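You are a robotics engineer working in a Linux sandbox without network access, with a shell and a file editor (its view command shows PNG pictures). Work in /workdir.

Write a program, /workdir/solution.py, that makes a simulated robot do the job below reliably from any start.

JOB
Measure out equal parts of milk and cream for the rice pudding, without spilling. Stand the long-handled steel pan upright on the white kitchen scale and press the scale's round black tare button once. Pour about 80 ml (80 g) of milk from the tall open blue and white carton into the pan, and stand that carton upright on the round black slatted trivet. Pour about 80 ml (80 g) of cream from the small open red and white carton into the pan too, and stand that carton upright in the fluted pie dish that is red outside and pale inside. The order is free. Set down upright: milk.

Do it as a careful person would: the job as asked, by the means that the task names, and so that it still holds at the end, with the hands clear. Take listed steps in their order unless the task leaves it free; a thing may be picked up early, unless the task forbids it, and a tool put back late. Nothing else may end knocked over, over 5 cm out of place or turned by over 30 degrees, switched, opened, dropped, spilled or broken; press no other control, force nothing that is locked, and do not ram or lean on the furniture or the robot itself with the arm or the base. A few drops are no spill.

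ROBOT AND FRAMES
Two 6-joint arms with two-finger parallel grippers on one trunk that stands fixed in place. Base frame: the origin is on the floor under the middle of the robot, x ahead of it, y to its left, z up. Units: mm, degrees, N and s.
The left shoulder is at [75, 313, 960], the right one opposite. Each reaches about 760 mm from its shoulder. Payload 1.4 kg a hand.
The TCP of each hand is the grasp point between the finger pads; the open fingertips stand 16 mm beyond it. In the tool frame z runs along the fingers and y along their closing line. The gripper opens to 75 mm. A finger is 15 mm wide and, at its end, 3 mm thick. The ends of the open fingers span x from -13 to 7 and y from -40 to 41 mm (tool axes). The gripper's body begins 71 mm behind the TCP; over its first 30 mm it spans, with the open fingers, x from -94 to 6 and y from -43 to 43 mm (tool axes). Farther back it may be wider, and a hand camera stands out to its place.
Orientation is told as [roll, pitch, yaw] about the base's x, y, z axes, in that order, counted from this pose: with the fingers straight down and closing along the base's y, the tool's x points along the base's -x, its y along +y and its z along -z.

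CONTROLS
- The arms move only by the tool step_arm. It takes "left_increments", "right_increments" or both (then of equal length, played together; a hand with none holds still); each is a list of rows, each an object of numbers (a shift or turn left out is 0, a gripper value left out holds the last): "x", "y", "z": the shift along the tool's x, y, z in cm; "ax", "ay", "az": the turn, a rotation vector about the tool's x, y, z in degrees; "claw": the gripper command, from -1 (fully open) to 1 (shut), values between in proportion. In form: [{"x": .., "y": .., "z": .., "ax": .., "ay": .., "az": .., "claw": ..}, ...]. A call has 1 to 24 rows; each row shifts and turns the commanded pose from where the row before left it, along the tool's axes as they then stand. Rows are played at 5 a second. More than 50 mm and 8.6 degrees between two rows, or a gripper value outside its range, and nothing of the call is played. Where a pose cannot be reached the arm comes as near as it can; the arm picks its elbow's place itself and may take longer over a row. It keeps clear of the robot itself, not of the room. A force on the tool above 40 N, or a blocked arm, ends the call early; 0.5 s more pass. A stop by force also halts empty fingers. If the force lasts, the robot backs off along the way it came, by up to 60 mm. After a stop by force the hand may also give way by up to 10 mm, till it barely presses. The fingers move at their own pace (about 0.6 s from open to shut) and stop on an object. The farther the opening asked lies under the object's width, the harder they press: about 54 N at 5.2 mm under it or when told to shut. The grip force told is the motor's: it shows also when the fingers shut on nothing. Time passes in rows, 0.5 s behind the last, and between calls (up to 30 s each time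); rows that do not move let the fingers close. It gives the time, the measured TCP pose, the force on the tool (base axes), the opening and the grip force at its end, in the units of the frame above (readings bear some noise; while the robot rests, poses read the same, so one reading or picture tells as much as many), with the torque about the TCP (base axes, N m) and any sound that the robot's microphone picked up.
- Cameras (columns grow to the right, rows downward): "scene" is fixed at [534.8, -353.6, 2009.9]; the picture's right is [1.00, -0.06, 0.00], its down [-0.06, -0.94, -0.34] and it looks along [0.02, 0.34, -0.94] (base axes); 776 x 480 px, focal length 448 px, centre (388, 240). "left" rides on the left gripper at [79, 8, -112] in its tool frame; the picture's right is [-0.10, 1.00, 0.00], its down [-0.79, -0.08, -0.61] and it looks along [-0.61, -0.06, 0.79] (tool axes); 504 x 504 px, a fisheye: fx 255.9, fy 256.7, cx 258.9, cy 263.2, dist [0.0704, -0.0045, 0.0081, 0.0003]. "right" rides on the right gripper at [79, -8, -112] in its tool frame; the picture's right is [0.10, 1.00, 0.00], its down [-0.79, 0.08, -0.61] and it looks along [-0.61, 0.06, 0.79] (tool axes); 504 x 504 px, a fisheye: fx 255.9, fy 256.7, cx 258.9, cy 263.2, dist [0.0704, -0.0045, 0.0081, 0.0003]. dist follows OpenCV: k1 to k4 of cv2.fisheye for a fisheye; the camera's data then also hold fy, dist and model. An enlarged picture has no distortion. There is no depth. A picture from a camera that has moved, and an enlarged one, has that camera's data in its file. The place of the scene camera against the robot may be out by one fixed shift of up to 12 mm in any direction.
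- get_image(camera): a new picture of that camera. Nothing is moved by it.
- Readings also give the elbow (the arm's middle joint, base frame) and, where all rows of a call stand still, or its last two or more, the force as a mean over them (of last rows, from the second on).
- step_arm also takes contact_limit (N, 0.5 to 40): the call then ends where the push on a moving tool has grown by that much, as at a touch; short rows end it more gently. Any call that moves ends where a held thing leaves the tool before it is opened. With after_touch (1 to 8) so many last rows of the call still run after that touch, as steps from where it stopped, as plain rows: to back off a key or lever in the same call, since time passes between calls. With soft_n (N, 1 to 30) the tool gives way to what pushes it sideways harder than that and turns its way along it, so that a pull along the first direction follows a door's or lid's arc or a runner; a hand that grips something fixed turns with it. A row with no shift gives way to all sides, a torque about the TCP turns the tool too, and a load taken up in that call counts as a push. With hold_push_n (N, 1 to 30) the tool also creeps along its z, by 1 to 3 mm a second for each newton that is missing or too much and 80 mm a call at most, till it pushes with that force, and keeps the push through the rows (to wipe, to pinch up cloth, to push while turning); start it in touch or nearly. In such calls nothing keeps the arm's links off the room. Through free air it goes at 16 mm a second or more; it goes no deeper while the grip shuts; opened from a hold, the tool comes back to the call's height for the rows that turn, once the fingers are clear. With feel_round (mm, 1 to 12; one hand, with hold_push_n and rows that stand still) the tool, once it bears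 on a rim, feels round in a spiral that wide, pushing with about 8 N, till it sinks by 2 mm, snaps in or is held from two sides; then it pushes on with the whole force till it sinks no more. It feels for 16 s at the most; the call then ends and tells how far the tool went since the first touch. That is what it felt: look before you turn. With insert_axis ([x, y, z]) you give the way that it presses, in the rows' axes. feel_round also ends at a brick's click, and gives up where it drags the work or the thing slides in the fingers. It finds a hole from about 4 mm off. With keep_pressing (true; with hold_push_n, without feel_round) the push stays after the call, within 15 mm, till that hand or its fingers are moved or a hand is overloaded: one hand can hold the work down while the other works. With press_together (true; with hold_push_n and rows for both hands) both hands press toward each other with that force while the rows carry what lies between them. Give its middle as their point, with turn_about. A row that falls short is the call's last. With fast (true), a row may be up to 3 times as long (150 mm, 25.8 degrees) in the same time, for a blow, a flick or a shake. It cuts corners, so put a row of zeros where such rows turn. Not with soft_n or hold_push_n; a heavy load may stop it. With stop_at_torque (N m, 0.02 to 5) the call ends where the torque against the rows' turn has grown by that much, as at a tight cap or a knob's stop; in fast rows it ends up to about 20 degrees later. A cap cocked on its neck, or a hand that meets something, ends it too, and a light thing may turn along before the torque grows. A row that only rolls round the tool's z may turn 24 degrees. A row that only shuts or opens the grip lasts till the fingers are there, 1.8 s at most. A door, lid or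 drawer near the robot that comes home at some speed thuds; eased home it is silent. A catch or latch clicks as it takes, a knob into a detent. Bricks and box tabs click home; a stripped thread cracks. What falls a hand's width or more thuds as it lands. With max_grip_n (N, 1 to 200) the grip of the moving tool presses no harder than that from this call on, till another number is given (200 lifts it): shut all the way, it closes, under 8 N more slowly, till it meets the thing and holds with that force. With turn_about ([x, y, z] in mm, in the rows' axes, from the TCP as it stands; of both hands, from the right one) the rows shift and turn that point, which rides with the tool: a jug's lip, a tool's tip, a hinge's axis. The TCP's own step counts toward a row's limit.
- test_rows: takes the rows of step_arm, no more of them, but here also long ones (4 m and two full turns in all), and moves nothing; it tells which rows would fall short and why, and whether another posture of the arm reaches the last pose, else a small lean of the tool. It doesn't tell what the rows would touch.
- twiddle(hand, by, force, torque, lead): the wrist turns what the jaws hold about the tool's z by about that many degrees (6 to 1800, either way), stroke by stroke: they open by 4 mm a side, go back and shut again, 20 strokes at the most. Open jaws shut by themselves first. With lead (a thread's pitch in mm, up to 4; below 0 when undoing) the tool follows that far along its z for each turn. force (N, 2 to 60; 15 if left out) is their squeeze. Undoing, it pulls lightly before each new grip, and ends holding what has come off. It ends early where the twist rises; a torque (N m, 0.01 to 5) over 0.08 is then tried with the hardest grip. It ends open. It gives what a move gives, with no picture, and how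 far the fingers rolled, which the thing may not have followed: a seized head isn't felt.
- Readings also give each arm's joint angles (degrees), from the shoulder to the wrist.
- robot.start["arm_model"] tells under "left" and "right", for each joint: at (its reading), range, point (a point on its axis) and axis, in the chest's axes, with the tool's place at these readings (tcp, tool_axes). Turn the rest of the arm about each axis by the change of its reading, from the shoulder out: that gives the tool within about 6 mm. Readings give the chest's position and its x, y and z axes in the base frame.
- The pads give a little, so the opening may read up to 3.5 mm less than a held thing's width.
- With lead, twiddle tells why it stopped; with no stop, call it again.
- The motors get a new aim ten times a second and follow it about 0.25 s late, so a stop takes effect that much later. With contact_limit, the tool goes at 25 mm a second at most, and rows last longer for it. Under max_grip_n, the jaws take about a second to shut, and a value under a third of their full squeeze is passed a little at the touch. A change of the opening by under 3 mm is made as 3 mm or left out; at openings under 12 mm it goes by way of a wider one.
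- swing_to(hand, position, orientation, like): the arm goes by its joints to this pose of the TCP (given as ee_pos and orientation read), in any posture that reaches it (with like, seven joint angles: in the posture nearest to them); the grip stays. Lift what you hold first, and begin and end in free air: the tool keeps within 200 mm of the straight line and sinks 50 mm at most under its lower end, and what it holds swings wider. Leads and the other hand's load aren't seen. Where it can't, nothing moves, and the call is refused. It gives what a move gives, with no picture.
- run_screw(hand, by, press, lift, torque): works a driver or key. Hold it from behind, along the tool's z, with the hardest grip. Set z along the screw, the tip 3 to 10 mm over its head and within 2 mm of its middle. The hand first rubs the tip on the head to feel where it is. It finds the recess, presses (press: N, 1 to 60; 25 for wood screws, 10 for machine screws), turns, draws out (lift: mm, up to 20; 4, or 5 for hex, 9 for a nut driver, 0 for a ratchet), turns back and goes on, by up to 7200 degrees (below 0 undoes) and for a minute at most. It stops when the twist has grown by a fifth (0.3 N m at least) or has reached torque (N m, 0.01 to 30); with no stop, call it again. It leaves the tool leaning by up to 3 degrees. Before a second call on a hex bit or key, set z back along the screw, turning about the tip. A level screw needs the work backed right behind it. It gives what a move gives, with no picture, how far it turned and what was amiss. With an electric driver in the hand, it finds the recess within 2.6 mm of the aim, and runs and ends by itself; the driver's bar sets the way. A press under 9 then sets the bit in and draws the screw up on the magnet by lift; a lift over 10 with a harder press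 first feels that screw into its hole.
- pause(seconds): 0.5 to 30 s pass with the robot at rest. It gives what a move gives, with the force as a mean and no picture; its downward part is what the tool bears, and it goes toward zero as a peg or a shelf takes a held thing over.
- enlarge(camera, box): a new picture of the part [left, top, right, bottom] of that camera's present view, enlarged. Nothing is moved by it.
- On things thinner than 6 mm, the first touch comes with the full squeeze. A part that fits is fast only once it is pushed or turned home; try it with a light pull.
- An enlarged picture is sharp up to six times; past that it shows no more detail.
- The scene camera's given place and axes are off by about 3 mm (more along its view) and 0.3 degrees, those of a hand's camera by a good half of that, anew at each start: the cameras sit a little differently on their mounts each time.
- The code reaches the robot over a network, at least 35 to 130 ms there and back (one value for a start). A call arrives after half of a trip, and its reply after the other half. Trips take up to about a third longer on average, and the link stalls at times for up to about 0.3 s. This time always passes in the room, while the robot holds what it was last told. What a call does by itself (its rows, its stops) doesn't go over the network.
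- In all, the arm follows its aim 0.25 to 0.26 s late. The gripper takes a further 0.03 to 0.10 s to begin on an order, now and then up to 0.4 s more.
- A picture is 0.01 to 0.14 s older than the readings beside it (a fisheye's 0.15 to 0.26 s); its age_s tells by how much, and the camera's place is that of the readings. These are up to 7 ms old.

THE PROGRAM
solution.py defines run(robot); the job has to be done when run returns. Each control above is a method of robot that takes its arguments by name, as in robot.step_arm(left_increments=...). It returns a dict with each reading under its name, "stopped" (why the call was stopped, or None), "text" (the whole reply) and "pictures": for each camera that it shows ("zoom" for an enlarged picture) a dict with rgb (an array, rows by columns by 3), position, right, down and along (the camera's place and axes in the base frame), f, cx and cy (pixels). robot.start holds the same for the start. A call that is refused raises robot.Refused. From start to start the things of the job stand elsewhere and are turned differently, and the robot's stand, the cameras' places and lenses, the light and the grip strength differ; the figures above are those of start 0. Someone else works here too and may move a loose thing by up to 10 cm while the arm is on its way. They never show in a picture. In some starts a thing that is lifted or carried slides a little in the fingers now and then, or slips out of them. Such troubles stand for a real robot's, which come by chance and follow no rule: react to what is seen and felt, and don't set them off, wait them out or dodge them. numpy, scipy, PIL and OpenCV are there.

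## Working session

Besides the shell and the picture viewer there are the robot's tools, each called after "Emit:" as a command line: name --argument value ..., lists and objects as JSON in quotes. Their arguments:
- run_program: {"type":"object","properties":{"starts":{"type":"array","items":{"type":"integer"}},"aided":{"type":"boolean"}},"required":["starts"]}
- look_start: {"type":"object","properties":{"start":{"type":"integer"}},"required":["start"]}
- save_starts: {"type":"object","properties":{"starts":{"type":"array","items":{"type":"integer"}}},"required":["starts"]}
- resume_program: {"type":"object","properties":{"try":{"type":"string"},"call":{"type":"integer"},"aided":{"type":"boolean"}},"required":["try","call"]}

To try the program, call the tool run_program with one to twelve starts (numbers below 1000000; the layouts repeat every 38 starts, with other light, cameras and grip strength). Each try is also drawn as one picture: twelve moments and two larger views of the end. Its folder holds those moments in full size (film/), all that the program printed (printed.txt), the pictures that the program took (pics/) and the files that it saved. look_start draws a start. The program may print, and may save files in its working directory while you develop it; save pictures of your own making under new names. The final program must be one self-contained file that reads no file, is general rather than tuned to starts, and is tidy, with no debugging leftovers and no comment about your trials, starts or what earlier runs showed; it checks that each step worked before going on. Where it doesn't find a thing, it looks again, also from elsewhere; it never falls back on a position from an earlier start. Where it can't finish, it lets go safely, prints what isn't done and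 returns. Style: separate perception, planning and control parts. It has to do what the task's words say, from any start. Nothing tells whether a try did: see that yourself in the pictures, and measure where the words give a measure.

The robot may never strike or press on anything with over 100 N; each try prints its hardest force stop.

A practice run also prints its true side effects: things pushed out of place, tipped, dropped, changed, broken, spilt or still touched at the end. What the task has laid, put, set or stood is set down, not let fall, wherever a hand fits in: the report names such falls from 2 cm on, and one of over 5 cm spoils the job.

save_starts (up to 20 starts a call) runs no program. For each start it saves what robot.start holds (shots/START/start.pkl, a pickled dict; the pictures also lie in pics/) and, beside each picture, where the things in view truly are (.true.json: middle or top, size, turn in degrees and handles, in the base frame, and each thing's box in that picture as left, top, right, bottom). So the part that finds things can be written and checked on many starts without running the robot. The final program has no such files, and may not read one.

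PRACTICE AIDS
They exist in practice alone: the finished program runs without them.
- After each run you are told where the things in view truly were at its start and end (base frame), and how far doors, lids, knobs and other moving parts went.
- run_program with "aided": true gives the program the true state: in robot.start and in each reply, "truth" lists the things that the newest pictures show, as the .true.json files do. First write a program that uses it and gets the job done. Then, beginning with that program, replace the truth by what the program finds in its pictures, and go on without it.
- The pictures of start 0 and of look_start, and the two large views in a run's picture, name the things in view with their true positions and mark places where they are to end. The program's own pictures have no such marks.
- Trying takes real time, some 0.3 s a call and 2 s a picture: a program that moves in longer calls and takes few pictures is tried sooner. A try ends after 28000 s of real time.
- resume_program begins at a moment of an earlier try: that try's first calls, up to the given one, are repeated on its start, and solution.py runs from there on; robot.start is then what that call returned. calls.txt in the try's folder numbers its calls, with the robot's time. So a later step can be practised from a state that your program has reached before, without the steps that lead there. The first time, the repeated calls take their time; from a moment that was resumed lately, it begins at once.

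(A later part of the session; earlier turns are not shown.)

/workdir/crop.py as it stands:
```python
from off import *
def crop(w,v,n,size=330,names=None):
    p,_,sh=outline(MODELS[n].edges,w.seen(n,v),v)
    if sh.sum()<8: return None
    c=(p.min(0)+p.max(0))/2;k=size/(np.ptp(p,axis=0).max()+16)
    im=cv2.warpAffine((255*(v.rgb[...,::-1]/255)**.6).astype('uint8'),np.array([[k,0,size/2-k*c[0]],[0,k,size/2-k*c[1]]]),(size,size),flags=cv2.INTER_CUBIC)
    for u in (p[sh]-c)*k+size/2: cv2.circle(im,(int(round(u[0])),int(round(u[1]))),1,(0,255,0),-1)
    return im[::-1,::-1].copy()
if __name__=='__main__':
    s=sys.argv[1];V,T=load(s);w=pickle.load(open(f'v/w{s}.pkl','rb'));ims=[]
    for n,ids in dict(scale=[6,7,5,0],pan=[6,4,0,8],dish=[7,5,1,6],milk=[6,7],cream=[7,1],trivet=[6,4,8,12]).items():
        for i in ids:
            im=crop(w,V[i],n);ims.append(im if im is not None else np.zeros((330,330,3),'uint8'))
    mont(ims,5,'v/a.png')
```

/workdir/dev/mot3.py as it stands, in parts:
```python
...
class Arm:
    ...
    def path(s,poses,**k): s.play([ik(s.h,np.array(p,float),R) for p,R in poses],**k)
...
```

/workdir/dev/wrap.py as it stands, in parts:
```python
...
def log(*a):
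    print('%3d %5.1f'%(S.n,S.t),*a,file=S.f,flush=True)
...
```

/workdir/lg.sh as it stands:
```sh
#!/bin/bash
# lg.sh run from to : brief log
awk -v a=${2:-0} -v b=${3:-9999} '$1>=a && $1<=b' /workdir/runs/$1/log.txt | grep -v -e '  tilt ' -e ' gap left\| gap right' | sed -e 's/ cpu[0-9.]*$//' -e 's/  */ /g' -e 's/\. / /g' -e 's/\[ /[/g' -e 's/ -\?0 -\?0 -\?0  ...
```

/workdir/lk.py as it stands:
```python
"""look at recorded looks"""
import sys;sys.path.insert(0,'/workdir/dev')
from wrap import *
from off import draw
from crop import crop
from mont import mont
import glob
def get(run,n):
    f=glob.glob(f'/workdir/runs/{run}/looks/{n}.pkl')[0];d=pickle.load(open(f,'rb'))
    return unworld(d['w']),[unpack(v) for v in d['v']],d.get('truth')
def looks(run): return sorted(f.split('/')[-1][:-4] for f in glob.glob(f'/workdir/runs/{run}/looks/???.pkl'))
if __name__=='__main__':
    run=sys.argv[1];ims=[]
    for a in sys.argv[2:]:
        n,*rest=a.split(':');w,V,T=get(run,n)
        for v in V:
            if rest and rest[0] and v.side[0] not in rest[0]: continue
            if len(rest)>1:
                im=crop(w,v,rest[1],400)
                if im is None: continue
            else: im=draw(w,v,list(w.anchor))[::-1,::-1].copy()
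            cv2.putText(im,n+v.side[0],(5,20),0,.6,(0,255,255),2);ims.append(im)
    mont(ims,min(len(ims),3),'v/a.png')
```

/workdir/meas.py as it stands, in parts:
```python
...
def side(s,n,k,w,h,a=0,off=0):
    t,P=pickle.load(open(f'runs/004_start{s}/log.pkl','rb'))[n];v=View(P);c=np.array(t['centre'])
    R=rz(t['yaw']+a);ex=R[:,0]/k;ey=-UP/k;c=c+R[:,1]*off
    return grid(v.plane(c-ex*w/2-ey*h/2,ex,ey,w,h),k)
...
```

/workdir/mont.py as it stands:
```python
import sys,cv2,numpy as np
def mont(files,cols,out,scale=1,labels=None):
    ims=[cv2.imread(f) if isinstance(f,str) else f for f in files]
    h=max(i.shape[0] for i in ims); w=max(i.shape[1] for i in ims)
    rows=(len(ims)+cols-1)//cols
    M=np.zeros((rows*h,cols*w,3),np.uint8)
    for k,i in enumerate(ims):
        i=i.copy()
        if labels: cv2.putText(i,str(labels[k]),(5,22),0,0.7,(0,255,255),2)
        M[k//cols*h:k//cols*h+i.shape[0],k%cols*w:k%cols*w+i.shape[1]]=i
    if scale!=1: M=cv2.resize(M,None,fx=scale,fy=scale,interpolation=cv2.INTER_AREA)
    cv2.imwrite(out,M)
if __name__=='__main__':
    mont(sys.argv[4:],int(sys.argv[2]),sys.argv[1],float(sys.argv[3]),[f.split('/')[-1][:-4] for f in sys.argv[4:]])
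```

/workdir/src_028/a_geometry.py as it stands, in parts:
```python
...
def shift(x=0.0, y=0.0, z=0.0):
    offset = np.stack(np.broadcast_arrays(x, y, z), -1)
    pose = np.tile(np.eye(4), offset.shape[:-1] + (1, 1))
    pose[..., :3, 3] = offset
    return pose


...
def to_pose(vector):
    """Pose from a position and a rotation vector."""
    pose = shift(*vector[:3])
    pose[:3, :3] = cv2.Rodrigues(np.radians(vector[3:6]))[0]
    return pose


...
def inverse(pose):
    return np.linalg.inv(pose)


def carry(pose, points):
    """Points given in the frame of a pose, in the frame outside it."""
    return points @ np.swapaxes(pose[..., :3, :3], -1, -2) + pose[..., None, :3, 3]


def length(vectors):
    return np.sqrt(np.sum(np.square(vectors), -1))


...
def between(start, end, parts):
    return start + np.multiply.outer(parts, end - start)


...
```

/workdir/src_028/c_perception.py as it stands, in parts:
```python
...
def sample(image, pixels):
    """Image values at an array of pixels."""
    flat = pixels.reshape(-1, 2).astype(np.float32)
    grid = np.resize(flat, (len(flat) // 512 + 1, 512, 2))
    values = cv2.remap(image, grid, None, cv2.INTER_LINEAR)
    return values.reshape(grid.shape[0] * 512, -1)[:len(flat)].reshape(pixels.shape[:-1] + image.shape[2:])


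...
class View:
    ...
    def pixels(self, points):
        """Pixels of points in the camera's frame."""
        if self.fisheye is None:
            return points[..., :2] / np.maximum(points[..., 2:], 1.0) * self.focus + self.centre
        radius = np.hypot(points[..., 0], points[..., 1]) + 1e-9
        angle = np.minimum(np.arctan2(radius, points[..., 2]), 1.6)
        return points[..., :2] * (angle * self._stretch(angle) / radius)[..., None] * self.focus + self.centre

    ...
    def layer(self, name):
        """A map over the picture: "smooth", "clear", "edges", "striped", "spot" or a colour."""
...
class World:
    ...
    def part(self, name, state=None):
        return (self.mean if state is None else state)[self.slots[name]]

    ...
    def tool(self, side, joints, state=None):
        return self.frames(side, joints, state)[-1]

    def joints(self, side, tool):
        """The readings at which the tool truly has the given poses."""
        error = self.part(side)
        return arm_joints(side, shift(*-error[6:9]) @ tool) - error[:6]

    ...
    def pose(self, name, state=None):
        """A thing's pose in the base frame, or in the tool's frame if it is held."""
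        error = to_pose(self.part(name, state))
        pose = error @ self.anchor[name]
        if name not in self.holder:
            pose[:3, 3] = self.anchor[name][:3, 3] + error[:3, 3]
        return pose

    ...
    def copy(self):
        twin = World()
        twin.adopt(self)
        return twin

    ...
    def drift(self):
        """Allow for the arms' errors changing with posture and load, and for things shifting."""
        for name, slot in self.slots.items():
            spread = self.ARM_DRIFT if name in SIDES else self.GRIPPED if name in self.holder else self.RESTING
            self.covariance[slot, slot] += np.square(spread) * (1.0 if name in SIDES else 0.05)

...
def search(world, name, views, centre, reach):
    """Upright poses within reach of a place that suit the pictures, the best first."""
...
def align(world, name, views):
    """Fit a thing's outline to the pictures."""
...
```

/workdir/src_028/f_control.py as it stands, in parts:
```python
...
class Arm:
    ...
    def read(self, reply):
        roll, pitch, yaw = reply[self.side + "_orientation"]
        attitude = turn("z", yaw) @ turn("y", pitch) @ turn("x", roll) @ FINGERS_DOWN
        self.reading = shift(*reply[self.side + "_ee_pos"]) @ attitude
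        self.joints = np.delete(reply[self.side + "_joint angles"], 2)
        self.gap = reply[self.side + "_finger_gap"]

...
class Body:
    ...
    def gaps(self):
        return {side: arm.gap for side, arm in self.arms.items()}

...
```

View /workdir/v/a.png

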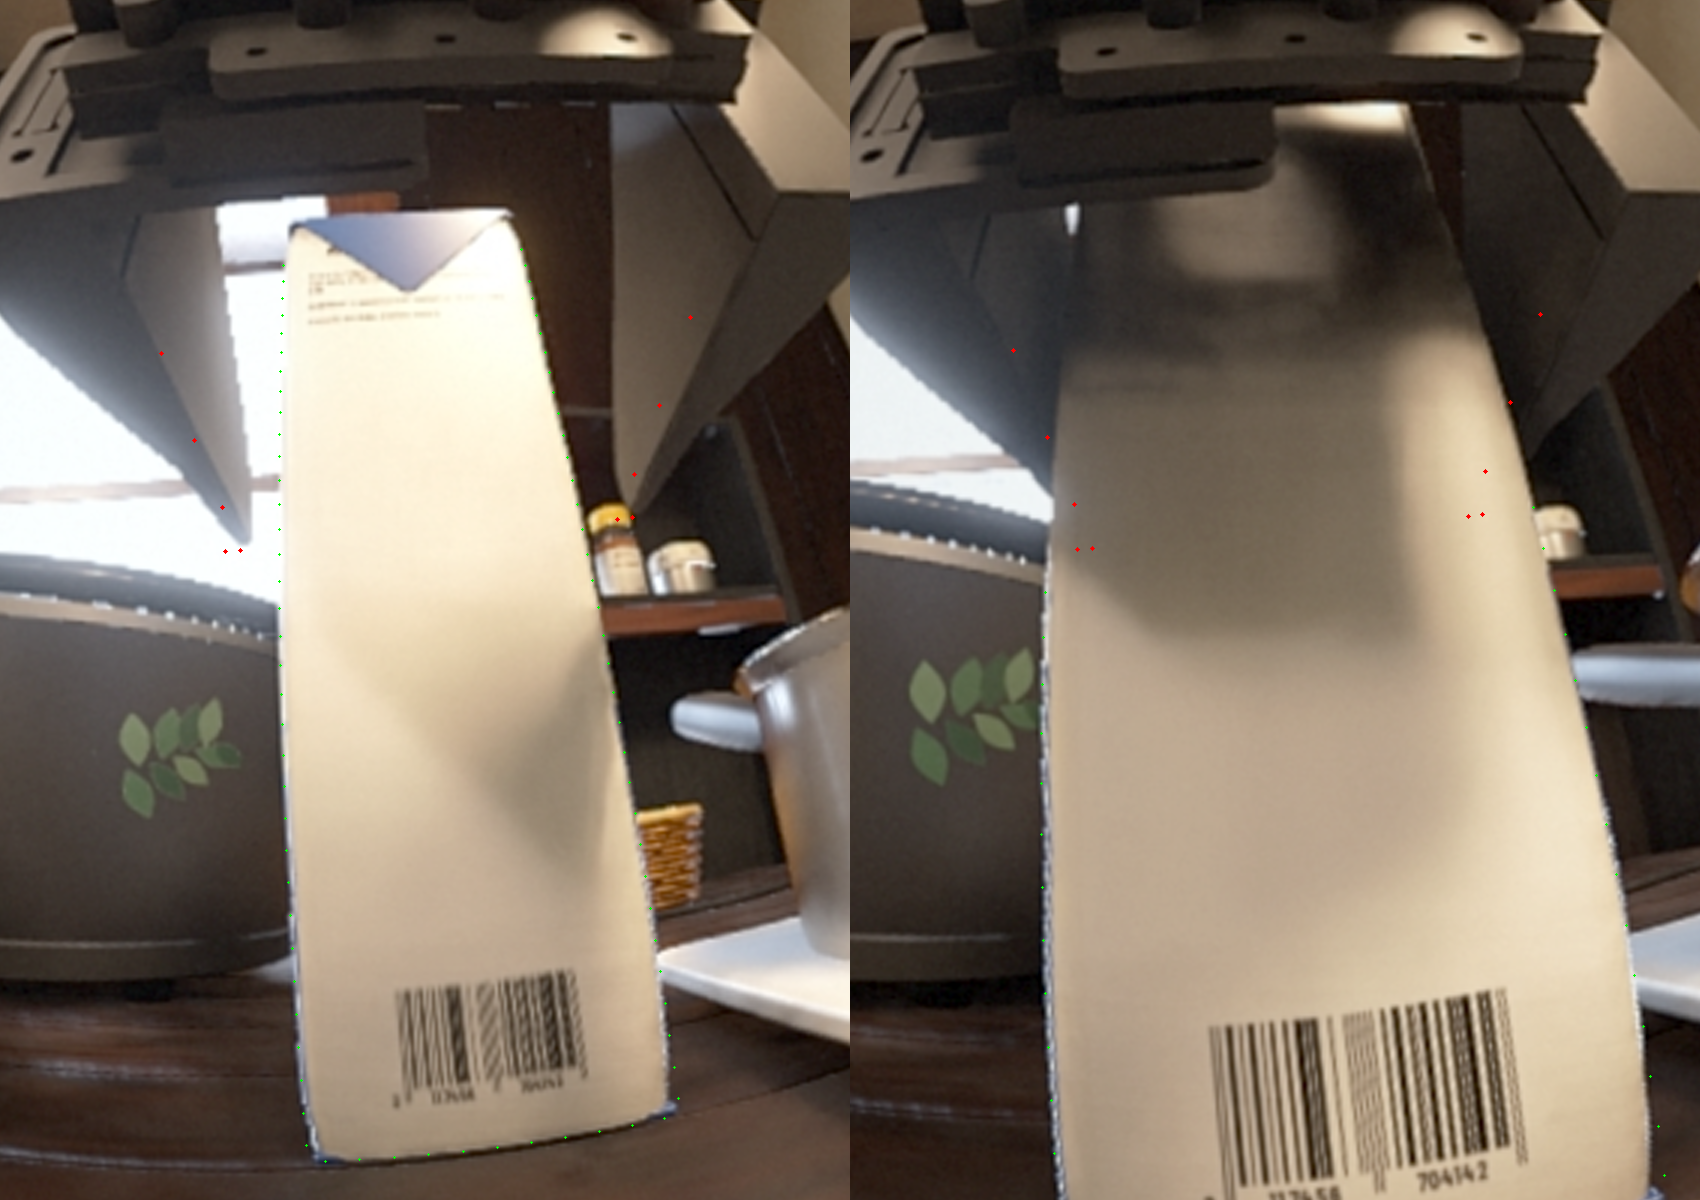

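```bash
cd /workdir && cat > h3.py <<'E'
from lk import *
import re
np.set_printoptions(precision=2)
for d in sorted(glob.glob('runs/028_start*')):
  L=open(d+'/log.txt').read().split('\n')
  for name in('milk','cream'):
    i=[k for k,l in enumerate(L) if 'TAKE '+name in l][0];side=L[i+1].split()[4]
    k=[k for k in range(i,len(L)) if re.search(r'gap (left|right) 0.0 ',L[k])][0]
    ns=[int(l.split()[0]) for l in L[i:k] if ' look ' in l][-3:];o='';last=None
    for n in ns:
        if not os.path.exists(f'{d}/looks/{n:03d}.pkl'): continue
        w,V,T=get(d[5:],'%03d'%n);v=[v for v in V if v.side==side][0];q=v.joints[side]
        rel=lambda w:(inverse(w.tool(side,q))@w.pose(name)@shift(z=100))[1,3]
        a=rel(w);w.drift();w=align(w,name,[v]).world;b=rel(w)
        if last is not None: o+='  dq %s y %.1f->%.1f (%+.1f)'%((q-last)[[0,4,5]],a,b,b-a)
        last=q
    print(d[14:],name,side[0],o)
E
python3 h3.py
```

```text
102 milk l   dq [ 2.4  2.4 -0.3] y -0.4->-2.7 (-2.3)  dq [0.7 0.5 0.3] y 2.0->2.3 (+0.2)
102 cream r   dq [ -8.2  -2.8 -14.2] y -0.4->-0.3 (+0.0)  dq [0.2 0.  1.1] y -0.3->-0.6 (-0.3)
108 milk l   dq [1.8 1.4 0.3] y 1.3->-1.6 (-2.9)  dq [0.9 1.6 0.4] y 1.2->1.5 (+0.3)
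108 cream r   dq [ -7.1  -5.  -11.6] y -0.4->-2.2 (-1.8)  dq [-0.4 -1.1 -1.6] y -1.2->-0.6 (+0.6)
114 milk l   dq [4.3 5.5 1.2] y -1.3->-1.3 (+0.1)  dq [0.8 1.5 0.2] y 0.4->-2.3 (-2.7)
114 cream r   dq [-0.2 -4.5 -2.4] y 1.4->2.2 (+0.8)  dq [0.4 0.6 0.2] y -0.2->1.2 (+1.4)
115 milk l   dq [1.1 1.9 0.2] y -0.4->-2.1 (-1.7)  dq [0.5 0.8 0. ] y -0.6->-0.6 (+0.0)
115 cream r   dq [-0.8 -0.8 -0.8] y -0.5->-0.3 (+0.2)  dq [0.2 0.8 0.3] y 0.1->1.5 (+1.4)
117 milk l   dq [-4.8 -4.4 -2.3] y 3.7->5.6 (+1.9)  dq [-0.2  0.1 -0.9] y -0.1->-0.3 (-0.2)
117 cream r   dq [-0.4  0.1 -0.2] y 0.4->-0.2 (-0.6)  dq [-0.1  0.3  0.5] y -0.5->-0.0 (+0.4)
123 milk l   dq [-3.4 -4.2 -1.1] y 0.8->0.6 (-0.2)  dq [-0.3 -0.2  0. ] y -1.9->0.5 (+2.4)
123 cream r   dq [0.1 1.3 0.3] y 0.9->1.4 (+0.6)  dq [ 0.1 -0.5 -0.5] y -0.1->0.3 (+0.3)
125 milk l   dq [2.2 4.  0.4] y 0.5->-0.8 (-1.2)  dq [0.4 1.  0.3] y -0.3->2.1 (+2.5)
125 cream r   dq [0.6 0.9 0.3] y 0.7->-1.0 (-1.7)  dq [-0.3 -0.6 -0.8] y 1.5->0.9 (-0.6)
127 milk l   dq [-4.6 -5.  -2.5] y -0.3->1.0 (+1.3)  dq [0.  0.4 0.1] y -0.3->-0.4 (-0.1)
127 cream r   dq [ 5.4  1.8 14.1] y 0.4->1.3 (+0.9)  dq [ 0.2  0.  -0.3] y 1.6->1.7 (+0.1)
131 milk l   dq [-3.4 -3.6 -0.6] y -0.2->2.3 (+2.6)  dq [-0.3 -0.6  0.1] y 1.4->-1.0 (-2.4)
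131 cream r   dq [-0.2 -0.3  0.2] y -0.6->-1.5 (-0.9)  dq [ 0.  -0.1 -0.2] y -1.4->-0.9 (+0.5)
141 milk l   dq [-6.  -5.8 -1.8] y 1.2->1.3 (+0.1)  dq [-0.6 -0.3 -0.3] y -1.3->0.1 (+1.4)
141 cream r   dq [ -8.5  -5.  -14.1] y -1.4->-1.1 (+0.3)  dq [0.  0.6 0. ] y -0.1->0.2 (+0.3)
150 milk l   dq [-4.8 -4.8 -1.4] y -2.4->-0.0 (+2.3)  dq [-0.2  0.1  0.5] y -2.5->-2.6 (-0.2)Traceback (most recent call last):
  File "/workdir/h3.py", line 12, in <module>
    w,V,T=get(d[5:],'%03d'%n);v=[v for v in V if v.side==side][0];q=v.joints[side]
                                ~~~~~~~~~~~~~~~~~~~~~~~~~~~~~~^^^
IndexError: list index out of range
```

```bash
cd /workdir
cat > h4.py <<'E'
from lk import *
ims=[]
for run in('028_start131','028_start102'):
  VV=[get(run,n) for n in looks(run)[:7]];w=get(run,looks(run)[7])[0]
  for k,side in enumerate(SIDES):
    V=[x[1][k] for x in VV];v=V[0]
    E=np.mean([v.layer('edges') for v in V],0);g=(length(E)*255).clip(0,255).astype('uint8')
    im=cv2.cvtColor(cv2.resize(g,None,fx=4,fy=4,interpolation=cv2.INTER_CUBIC),cv2.COLOR_GRAY2BGR)
    M=inverse(to_pose(w.part(side)[9:])@v.mount);g=v.gaps[side]/2
    for s in(1,-1):
        for z in range(-40,21,10):
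          for x in range(-70,11,10):
            if x<z-40: continue
            u=(v.pixels(carry(M,np.array([(x,g*s,z)],float)))[0]+.5)*4-.5
            cv2.circle(im,tuple(int(round(x)) for x in u),2,(0,0,255) if x==0 or z==0 else (0,200,0),-1)
    ims.append(im[::-1,::-1][600:1250,500:1500].copy())
mont(ims,2,'v/a.png')
E
python3 h4.py
```

```text
(no output)
```

View /workdir/v/a.png

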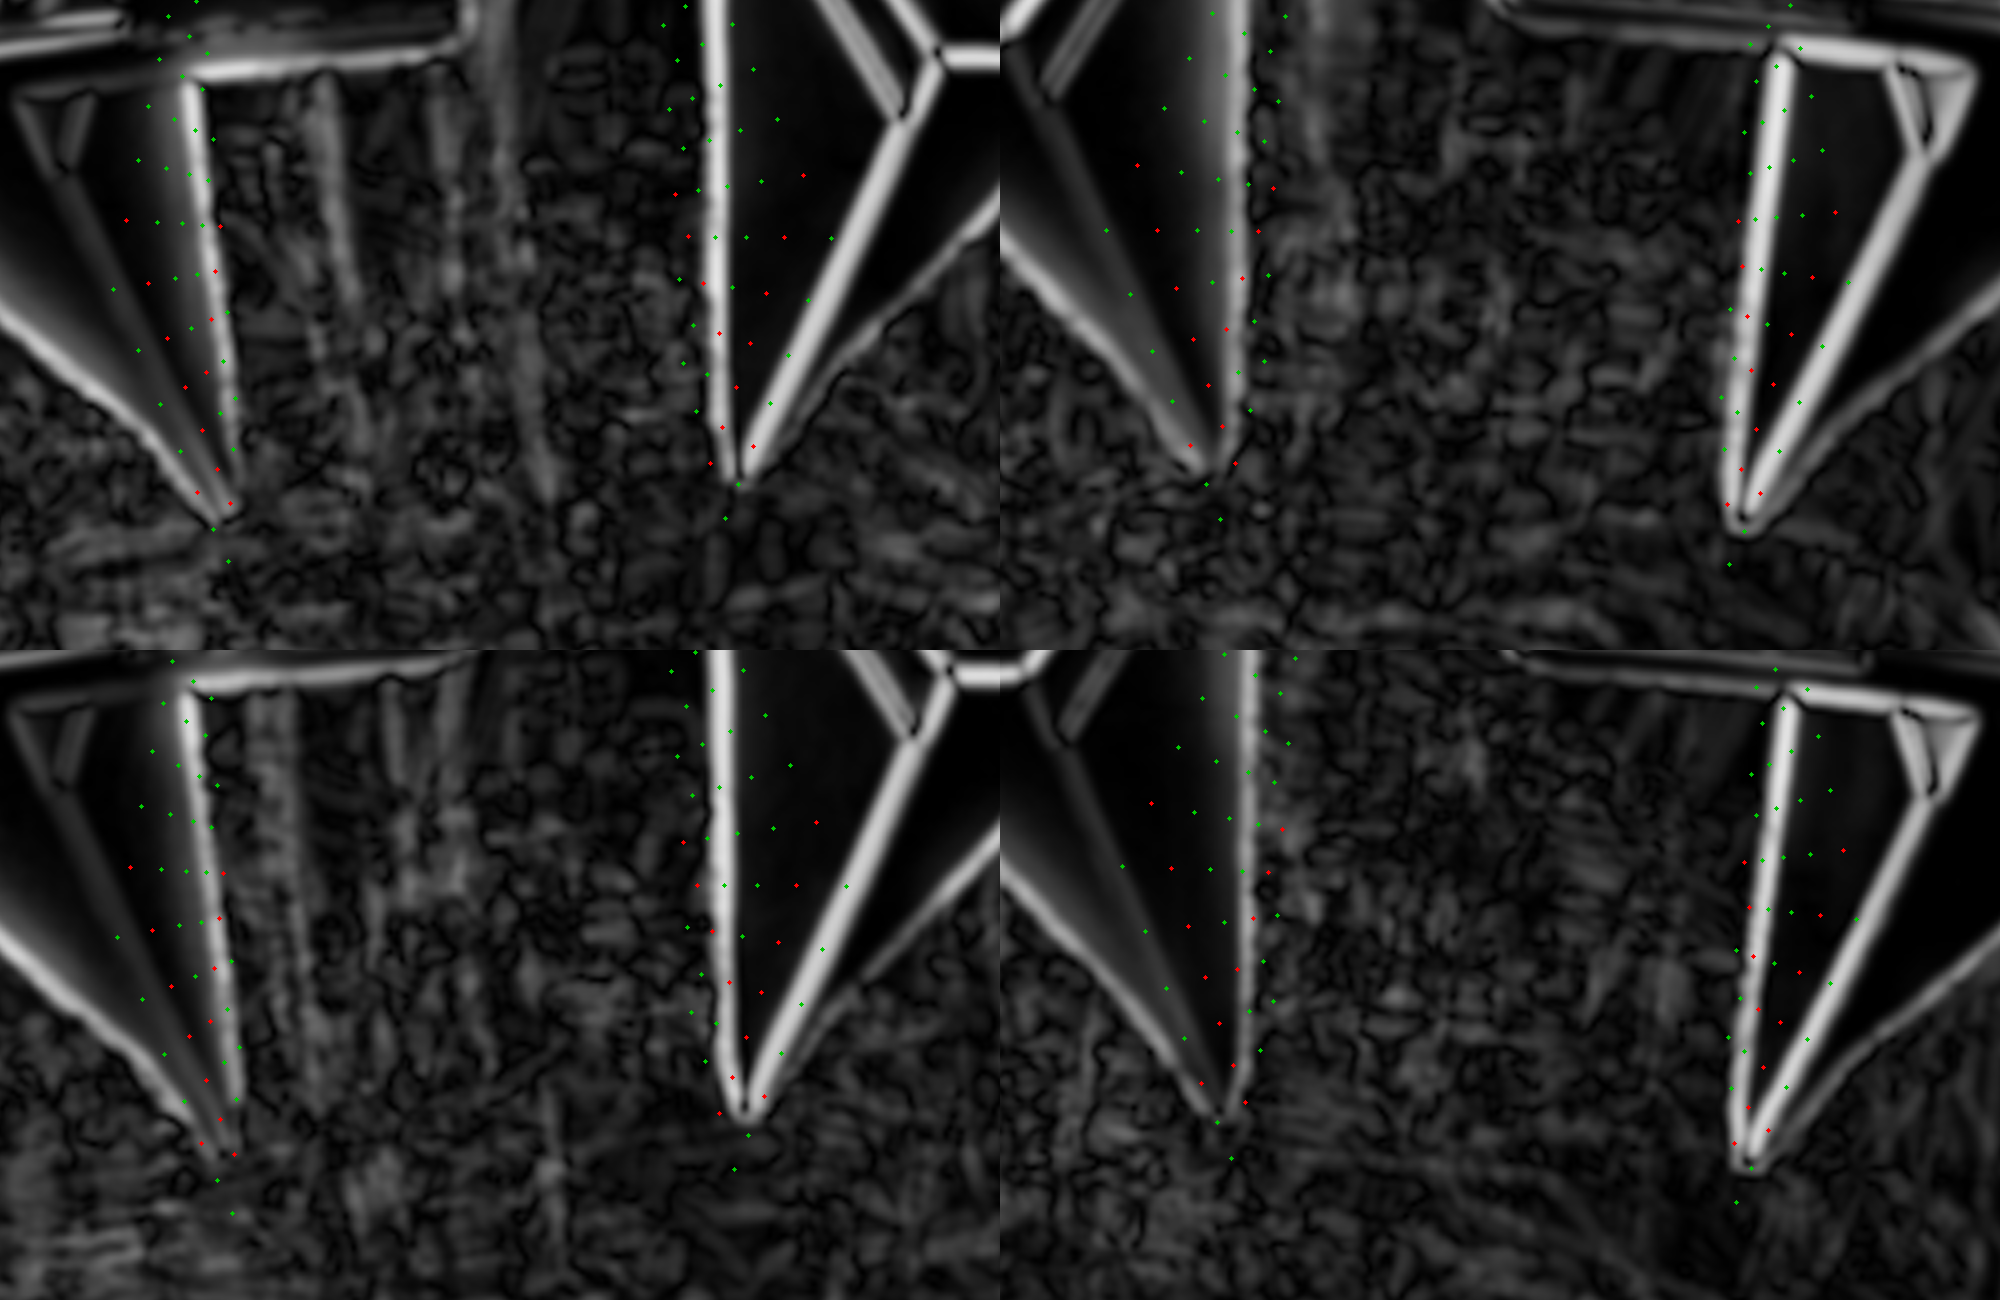

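```bash
cd /workdir && cat > h5.py <<'E'
from lk import *
np.set_printoptions(precision=2)
R=[]
for d in sorted(glob.glob('runs/028_start*')+glob.glob('runs/024_start*')):
  run=d[5:];ls=looks(run);VV=[get(run,n) for n in ls[:7]];o=''
  for k,side in enumerate(SIDES):
    V=[x[1][k] for x in VV];v=V[0];E=np.mean([v.layer('edges') for v in V],0)[...,0]
    for w in (None,get(run,ls[7])[0],get(run,ls[24])[0]):
        M=inverse((to_pose(w.part(side)[9:]) if w else np.eye(4))@v.mount);g=v.gaps[side]/2;ys=np.arange(-6,6,.05);b=[]
        for s in(1,-1):
            P=between(np.array([-14.,g*s,0]),np.array([-40.,g*s,-25]),np.linspace(0,1,30))
            sc=sample(E,v.pixels(carry(M@shift(y=ys),P))).mean(1);m=sc>.8*sc.max();b.append((ys*m*sc).sum()/(m*sc).sum())
        o+=' %+.1f(%+.1f)'%(np.mean(b),(b[0]-b[1])/2);R.append(np.mean(b))
    o+=' |'
  print(run,o)
R=np.array(R).reshape(-1,6);print(R.mean(0),R.std(0))
E
python3 h5.py
```

```text
024_start33  +0.5(-0.9) +0.5(-0.2) +0.6(-0.1) | +0.1(+0.2) +0.4(+0.5) +0.4(+0.6) |
024_start34  -0.9(+1.0) -1.2(+0.7) -0.9(+0.6) | -0.1(-0.4) +0.0(+0.1) -0.2(+0.1) |
024_start35  +0.8(-0.8) +0.0(-0.0) -0.2(+0.0) | +2.9(-0.1) +3.0(+0.3) +3.1(+0.3) |
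024_start37  -1.7(+1.0) -1.7(+0.8) -1.8(+0.8) | +0.2(+0.1) +0.7(+0.6) +0.8(+0.6) |
024_start42  -0.5(+0.4) -0.8(+0.7) -0.9(+0.7) | -0.9(+1.1) +0.7(+1.4) +0.9(+1.3) |
024_start54  +1.2(-0.3) +0.3(-0.0) +0.4(-0.1) | +1.4(+0.9) +1.0(+0.8) +1.0(+0.8) |
024_start56  +2.4(+0.4) +1.2(+0.8) +1.0(+0.7) | +0.6(+0.9) +1.0(+1.0) +0.9(+1.0) |
024_start61  +0.7(+0.1) +0.3(+0.6) +0.7(+0.6) | +1.2(+0.2) +0.5(+0.9) +0.8(+0.9) |
024_start63  -0.7(-0.4) +0.3(+0.5) +0.3(+0.5) | +1.6(+0.5) +1.1(+0.8) +1.0(+0.9) |
024_start68  -1.5(+1.0) -1.9(+1.0) -1.5(+1.0) | +3.9(+0.5) +1.6(+0.2) +1.5(+0.2) |
024_start70  +0.4(+0.9) -0.4(+0.9) -0.1(+0.8) | -0.4(+1.0) +1.2(+0.6) +1.2(+0.6) |
024_start76  +1.5(+0.2) -1.4(+0.0) -1.1(+0.0) | +1.1(+0.1) +0.5(+0.8) +0.3(+0.8) |
028_start102  -0.4(-0.1) -1.0(+0.2) -0.7(+0.3) | -0.8(+0.2) +0.1(+0.4) +0.4(+0.4) |
028_start108  +2.1(+1.3) -0.7(+1.2) -0.4(+1.1) | +0.4(-0.7) +1.1(-0.1) +1.3(-0.0) |
028_start114  +3.1(+0.0) +0.5(+0.1) +0.1(-0.0) | +1.0(+0.5) +1.4(+0.8) +1.3(+0.8) |
028_start115  +1.0(+1.1) -1.4(+1.1) -1.3(+1.0) | -1.3(+1.0) +0.4(+0.9) +0.3(+0.9) |
028_start117  -0.2(+1.0) -0.9(+0.8) -0.9(+0.8) | -0.3(+0.8) +0.3(+0.6) +0.4(+0.5) |
028_start123  +2.2(+0.1) +0.3(+0.7) +0.3(+0.7) | +0.9(+0.4) -0.1(+0.9) -0.2(+0.9) |
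028_start125  +0.5(+0.6) -0.3(+0.8) -0.5(+0.8) | +2.5(+1.1) +2.4(+1.3) +2.6(+1.2) |
028_start127  +0.6(+0.9) -0.6(+1.2) -0.4(+1.1) | +1.2(+0.2) +1.7(+0.7) +1.8(+0.7) |
028_start131  -0.9(-0.2) -1.5(+0.4) -1.1(+0.5) | +0.6(+0.5) +0.3(+0.6) +0.6(+0.5) |
028_start141  +1.5(-0.8) +0.0(+0.2) +0.2(+0.3) | +0.6(-0.1) +0.1(+0.8) +0.1(+0.8) |
028_start150  -0.3(+0.2) -1.7(+0.4) -1.4(+0.5) | +2.7(+0.7) +2.1(+0.8) +2.5(+0.7) |
028_start152  +1.5(+1.4) -1.4(+0.7) -1.5(+0.7) | +1.6(+0.8) +0.5(+1.1) +0.5(+1.1) |
[ 0.54 -0.56 -0.45  0.87  0.92  0.97] [1.24 0.84 0.78 1.25 0.78 0.83]
```

```bash
cd /workdir && W=170 ./lg.sh 028_start123 326 400 | grep -v weigh | head -50; echo; W=170 ./lg.sh 028_start152 345 385 | grep -v weigh| head -30; echo;  W=170 ./lg.sh 028_start141 285 320 | grep -v weigh | head -24
```

```text
326 345.3 look dis 70:105 mil 58:110 cre 80:105 sca 88:100 pan 102:102 tri 41:113 
327 346.9 go right [0.2 0.1 -0.4 0.3 -0.1 0.2] gap74
329 348.8 trim right off [1.3 0.2 -1.2] bias [0 0.3 -0.2 0 0 -0.2] F0.0
332 349.9 look dis 71:106 mil 60:116 cre 79:104 sca 88:100 pan 104:99 tri 41:121 
333 351.5 go right [1.1 0.8 2.7 -0.3 0.5 -0.4] gap74
334 354.7 go right [2.6 1.5 1.7 -0.3 0.4 -0.4] gap74
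339 359.0 bear right off [1.4 1.5 -2.6] F1.8
340 361.4 STOPPED stopped in row 8 (right hand): the held thing left the tool; the commanded pose is now the measured one time: 361.4
341 362.2 !!! Lost cream
341 362.2 FIND cream
344 363.2 look dis 70:108 mil 59:118 cre 74:92 sca 87:101 pan 101:103 tri 41:115 Dcre[-2 2.2 -0.1 -0 0 -2.9]
345 365.9 route right (466 -341 1038|-4 20 -0) (413 -302 1066|-36 54 0)
349 372.0 look dis 102:105 mil 59:119 cre 102:97 sca 91:106 pan 66:104 tri 41:115 Dcre[1.9 1 0.1 0 -0 2.2]
349 372.0 route right (413 -302 1066|-35 54 0) (388 -326 1038|-12 67 0)
353 376.2 look dis 66:105 mil 59:118 cre 99:93 sca 115:105 pan 131:107 tri 41:113 
353 376.2 found cre 202:94/96/91
353 376.2 TAKE cream
353 376.2 grip 8.1 right (0 4 78|-90 22 0)
353 376.2 PARK left
353 376.2 route right (387 -326 1039|-12 67 0) (464 -342 1098|-2 22 -0)
357 385.3 look dis 88:102 mil 59:116 cre 71:99 sca 88:102 pan 110:107 tri 41:121 
358 387.9 go right [2.8 -0.6 1.4 0.1 0.8 -0.2] gap75
360 389.9 trim right off [-0.2 -0.5 -3.9] bias [0 -0.2 0.2 -0.5 -0.1 -0.1] F0.0
363 390.9 look dis 68:106 mil 59:116 cre 79:102 sca 89:102 pan 105:104 tri 41:122 
364 392.5 go right [3.6 0.2 -0.3 -0 0.4 -0 ] gap75
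366 394.4 trim right off [1.1 -0.4 -0.9] bias [0 0.2 0.3 -0.7 -0.1 0.1] F0.0
369 395.5 look dis 68:104 mil 59:116 cre 79:105 sca 89:100 pan 105:108 tri 41:115 
370 397.2 go right [3.7 -0.5 2.7 -0.1 0.3 0.2] gap75
371 400.4 go right [4.9 -0.2 0.1 -0.1 0.3 0.2] gap75
376 404.7 bear right off [-0.9 -0.7 -4.6] F1.8
377 406.9 go right [0.6 -0.9 0.4 0.2 -0.4 0.3] gap54
378 407.9 trim right off [-0.7 -0.9 -0.2] bias [0 0.2 -0.3 -0.4 -0.1 -0.2] F1.3
381 408.9 look PRI 0:100 dis 67:108 mil 59:116 sca 89:100 pan 103:98 tri 41:117 held[467 -345 949|87 l0.2] F1.3 gap53.8
381 408.9 POUR cream [96 30.1 66 ] 116.0
381 408.9 route left (292 258 1191|-8 48 -1) (386 135 1178|-60 30 0)
385 414.3 look PRI 0:100 dis 65:108 mil 0:0 sca 113:108 pan 131:113 tri 0:0 Dl[0.7 0.3 -1.9] held[468 -346 950|87 l0.1] F1.3 gap53.8
386 414.3 route right (462 -344 1022|-3 22 -0) (576 -188 1036|32 22 -0) (596 -171 1036|36 22 -0)
390 422.1 look PRI 0:100 dis 92:98 mil 52:104 sca 120:106 pan 160:119 tri 14:90 Ddis[2.7 0.7 -0 0 0 0.1] held[581 -186 962|122 l0.5] F1.3 gap53.8
394 425.2 look PRI 0:100 dis 99:90 mil 44:99 sca 117:106 pan 151:122 tri 6:94 held[601 -167 961|126 l0.3] F1.3 gap53.8
397 432.3 trim right off [0.6 -0.9 -0.4] bias [0 0.2 -0.7 0 0.6 -0 ] F1.2
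400 433.3 look PRI 0:100 dis 89:96 mil 0:0 sca 123:97 pan 164:103 tri 19:105 Dr[-0 1.9 -0 ] held[601 -161 1013|137 l48.1] F1.2 gap53.8

347 382.5 look dis 67:104 mil 54:98 cre 86:59/90/87/37 sca 97:96 pan 106:78/81/63/30 tri 42:116 Dcre[3.9 8.1 -0 -0.1 0 11.6]
348 386.6 go right [2.3 1 0.5 -0.3 0.2 0.3] gap75
350 388.6 trim right off [-0 -1.4 1.5] bias [0 0.1 0 -0.5 -0.1 0.3] F0.0
357 394.7 !!! Lost cream
357 394.7 look dis 66:96 mil 75:98 cre 86:58/66/87/62 sca 123:96 pan 108:83 tri 54:115 dis 66:99 mil 75:93 cre 86:61/61/90/60 sca 123:97 pan 108:83 tri 54:114 Dcre[-8.7 -
357 394.7 FIND cream
360 397.2 look dis 60:108 mil 75:94 cre 98:90 sca 123:96 pan 108:83 tri 54:115 
360 397.2 route right (472 -404 1000|28 22 0) (469 -384 1083|-22 49 0) (464 -348 1067|-36 54 0)
364 403.4 look dis 111:88 mil 37:102 cre 100:101 sca 67:97 pan 56:101 tri 42:126 Dcre[0.2 3 0 -0 0 0.6]
368 407.0 look dis 113:89 mil 36:102 cre 100:96 sca 67:97 pan 56:107 tri 42:114 
368 407.0 route right (464 -348 1067|-36 54 0) (439 -372 1039|-12 67 0)
372 411.0 look dis 71:99 mil 37:99 cre 99:107 sca 97:98 pan 87:101 tri 42:108 
372 411.0 found cre 199:85/84/86
372 411.0 TAKE cream
372 411.0 grip 9.0 right (-4 0 86|0 16 0)
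372 411.0 PARK left
372 411.0 route right (438 -372 1039|-12 67 0) (426 -397 1013|5 16 0)
377 422.4 look dis 73:110 mil 37:99 cre 87:97 sca 93:96 pan 93:78/69/84 tri 42:116 
378 425.5 go right [-0 0.6 -1.2 -0.1 -0.2 0.3] gap75
380 427.5 trim right off [-0.6 -0.4 3.3] bias [0 0.1 0 -0.7 0.1 0.3] F0.0
383 428.6 look dis 73:108 mil 37:104 cre 87:88 sca 90:90 pan 82:85 tri 42:121 
384 430.2 go right [-2.1 -1.1 -1.4 0.4 -0.5 0.2] gap75

285 307.5 trim left off [0.6 0.1 2.6] bias [0.1 -0.4 0.1 0.1 0.3 -0.2] F1.2
288 308.6 look PRI 0:100 dis 0:0 cre 0:0 sca 84:94 pan 156:109 tri 13:60 held[548 123 955|-36 l0.5] F1.2 gap64.0
288 308.6 LEAVE milk trivet [562 340 918|-33 l0.3]
288 308.6 route left (544 125 1065|-36 6 -0) (560 342 1060|-33 7 -0)
292 314.1 look PRI 0:100 dis 6:101 cre 0:0 sca 103:97 pan 170:104 tri 41:45/50/53 Dsca[-1.1 1.9 -0 -0 0 0.2] Dl[-1 -0.8 1.4] held[563 340 951|-32 l0.4] F1.2 gap64.0
292 314.1 NEED trivet
297 318.2 look PRI 0:100 dis 6:101 cre 0:0 sca 103:97 pan 222:96 tri 120:38/48/34 held[563 340 951|-32 l0.4] F1.2 gap64.0
297 318.2 !!! Lost trivet
297 318.2 FIND trivet
300 320.6 look PRI 0:100 dis 6:101 cre 0:0 sca 103:97 pan 169:102 tri 40:45/44/43 held[562 340 951|-32 l0.5] F1.2 gap64.0
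300 320.6 route right (498 -149 1133|71 30 0) (379 79 1149|48 42 -0)
304 326.9 look PRI 0:100 dis 6:91 cre 0:0 sca 42:105 pan 133:93 tri 48:96 Dtri[0.9 -2.4 0.1 -0 0 0.1] held[563 340 952|-32 l0.4] F1.2 gap64.0
304 326.9 found 
304 326.9 LEAVE milk trivet [561 339 918|-8 l0.3]
304 326.9 route left (559 342 1061|-33 7 -1) (559 339 1060|-8 7 -0)
308 331.6 look PRI 0:100 dis 0:0 cre 0:0 sca 21:111 pan 99:106 tri 50:95 Dl[-1 1.5 -2.9] held[560 341 947|-8 l0.6] F1.2 gap64.0
309 333.5 go left [-1.3 -0.4 1.3 0.1 0.2 0 ] gap64
311 335.5 trim left off [0.2 0.4 -1.3] bias [-0.1 -0.4 0.4 -0 -0.2 -0.2] F1.4
314 336.6 look PRI 0:100 dis 0:0 cre 0:0 sca 21:111 pan 100:112 tri 57:88 held[561 339 937|-8 l0.6] F1.4 gap64.0
315 338.3 go left [-0.5 -0.2 -0.7 0.1 -0.1 0.1] gap64
316 340.3 go left [-2.5 1 -0.1 -0 -0.3 0.2] gap64
317 341.9 bear left off [-0.1 0.9 2.5] F-0.3
320 347.9 go left [0.6 1.1 -1.9 0 -0.1 0.4] gap75
```

```bash
cd /workdir && W=250 ./lg.sh 028_start152 335 357 | grep -v weigh; ls runs/028_start152/looks | grep '^3[3-6]'; python3 lk.py 028_start152 347:r 353:r 360:r 377:r 347:l:cream 360:r:cream
```

```text
337 373.3 look dis 83:104 mil 85:96 cre 78:86 sca 142:81 pan 127:97 tri 56:120 Dcre[-1.9 2.6 0 0 0 2.6] Dr[1.1 0.5 2 ]
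341 376.9 look dis 67:106 mil 54:97 cre 86:83 sca 100:91 pan 102:90 tri 42:120 
342 379.6 go right [1 0.4 -1.6 0.4 0.1 0.3] gap75
344 381.5 trim right off [0.1 0.8 1.4] bias [0 0.1 0 -0.1 -0.3 0.1] F0.0
347 382.5 look dis 67:104 mil 54:98 cre 86:59/90/87/37 sca 97:96 pan 106:78/81/63/30 tri 42:116 Dcre[3.9 8.1 -0 -0.1 0 11.6]
348 386.6 go right [2.3 1 0.5 -0.3 0.2 0.3] gap75
350 388.6 trim right off [-0 -1.4 1.5] bias [0 0.1 0 -0.5 -0.1 0.3] F0.0
357 394.7 !!! Lost cream
357 394.7 look dis 66:96 mil 75:98 cre 86:58/66/87/62 sca 123:96 pan 108:83 tri 54:115 dis 66:99 mil 75:93 cre 86:61/61/90/60 sca 123:97 pan 108:83 tri 54:114 Dcre[-8.7 -9.4 0 -0 0 -23.6]
357 394.7 FIND cream
333.pkl
333s.pkl
337.pkl
341.pkl
347.pkl
353.pkl
357.pkl
360.pkl
364.pkl
368.pkl
```

View /workdir/v/a.png

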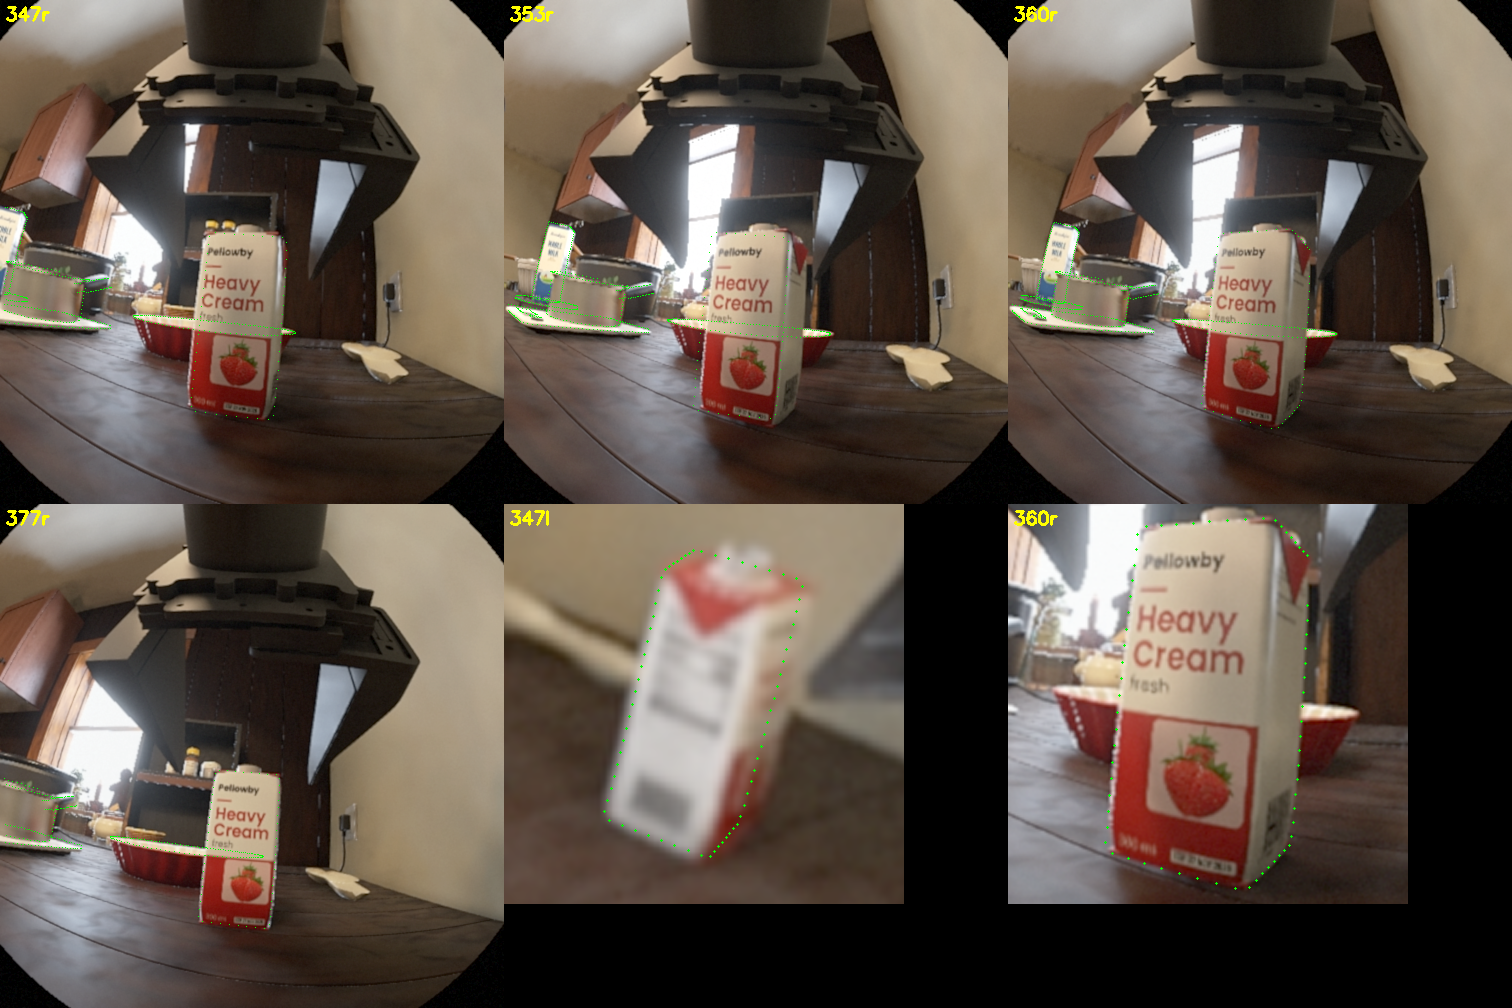

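```bash
cd /workdir && python3 g6.py | awk '$1=="cream"' | sed -e 's/.*) \[/[/' | cut -c1-60 | awk '{print $1}' | sort | uniq -c | tr '\n' ' '; cat ed.py; cat build.sh
```

```text
      1 [52.0]       1 [52.3]       2 [52.4]       1 [52.7]       1 [53.0]       2 [53.1]       2 [53.2]       1 [53.3]       3 [53.5]       3 [53.6]       3 [53.7]      12 [53.8]       3 [53.9]       5 [54.0]       1 cream def sub(p,*pairs):
    p='/workdir/src/'+p;s=open(p).read()
    for a,b in zip(pairs[::2],pairs[1::2]):
        if isinstance(a,tuple): a=s[s.index(a[0]):s.index(a[1],s.index(a[0])) if a[1] else None]
        assert s.count(a)==1,(p,a,s.count(a));s=s.replace(a,b)
    open(p,'w').write(s)
#!/bin/bash
cd /workdir; cat src/[a-z]_*.py > sol.py
```

```bash
cd /workdir && grep -h 'gap \(left\|right\) 0.0 ' runs/02[348]_start*/log.txt | awk '$NF<20{printf "%.1f\n",$NF}' | sort -n | uniq -c | tr '\n' ' '; echo; grep -h ' held\[' runs/02[348]_start*/log.txt | grep -o 'gap[0-9.]*' | sed s/gap// | awk '$1<20{printf "%.0f\n",$1}' | sort -n | uniq -c | tr '\n' ' '; grep -A3 'left the tool' runs/02[348]_start*/log.txt | grep -o 'finger_gap[^/]*' | head
```

```text
     35 0.0       1 5.4       1 5.8       1 6.0       1 6.1       1 6.2       3 6.4       2 6.5       2 6.6       4 6.7       2 6.8       1 6.9       3 7.0       1 7.1       2 7.2       3 7.4       2 7.6       4 7.8       1 8.4       1 8.6 
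     12 5      52 6     123 7      38 8 
```

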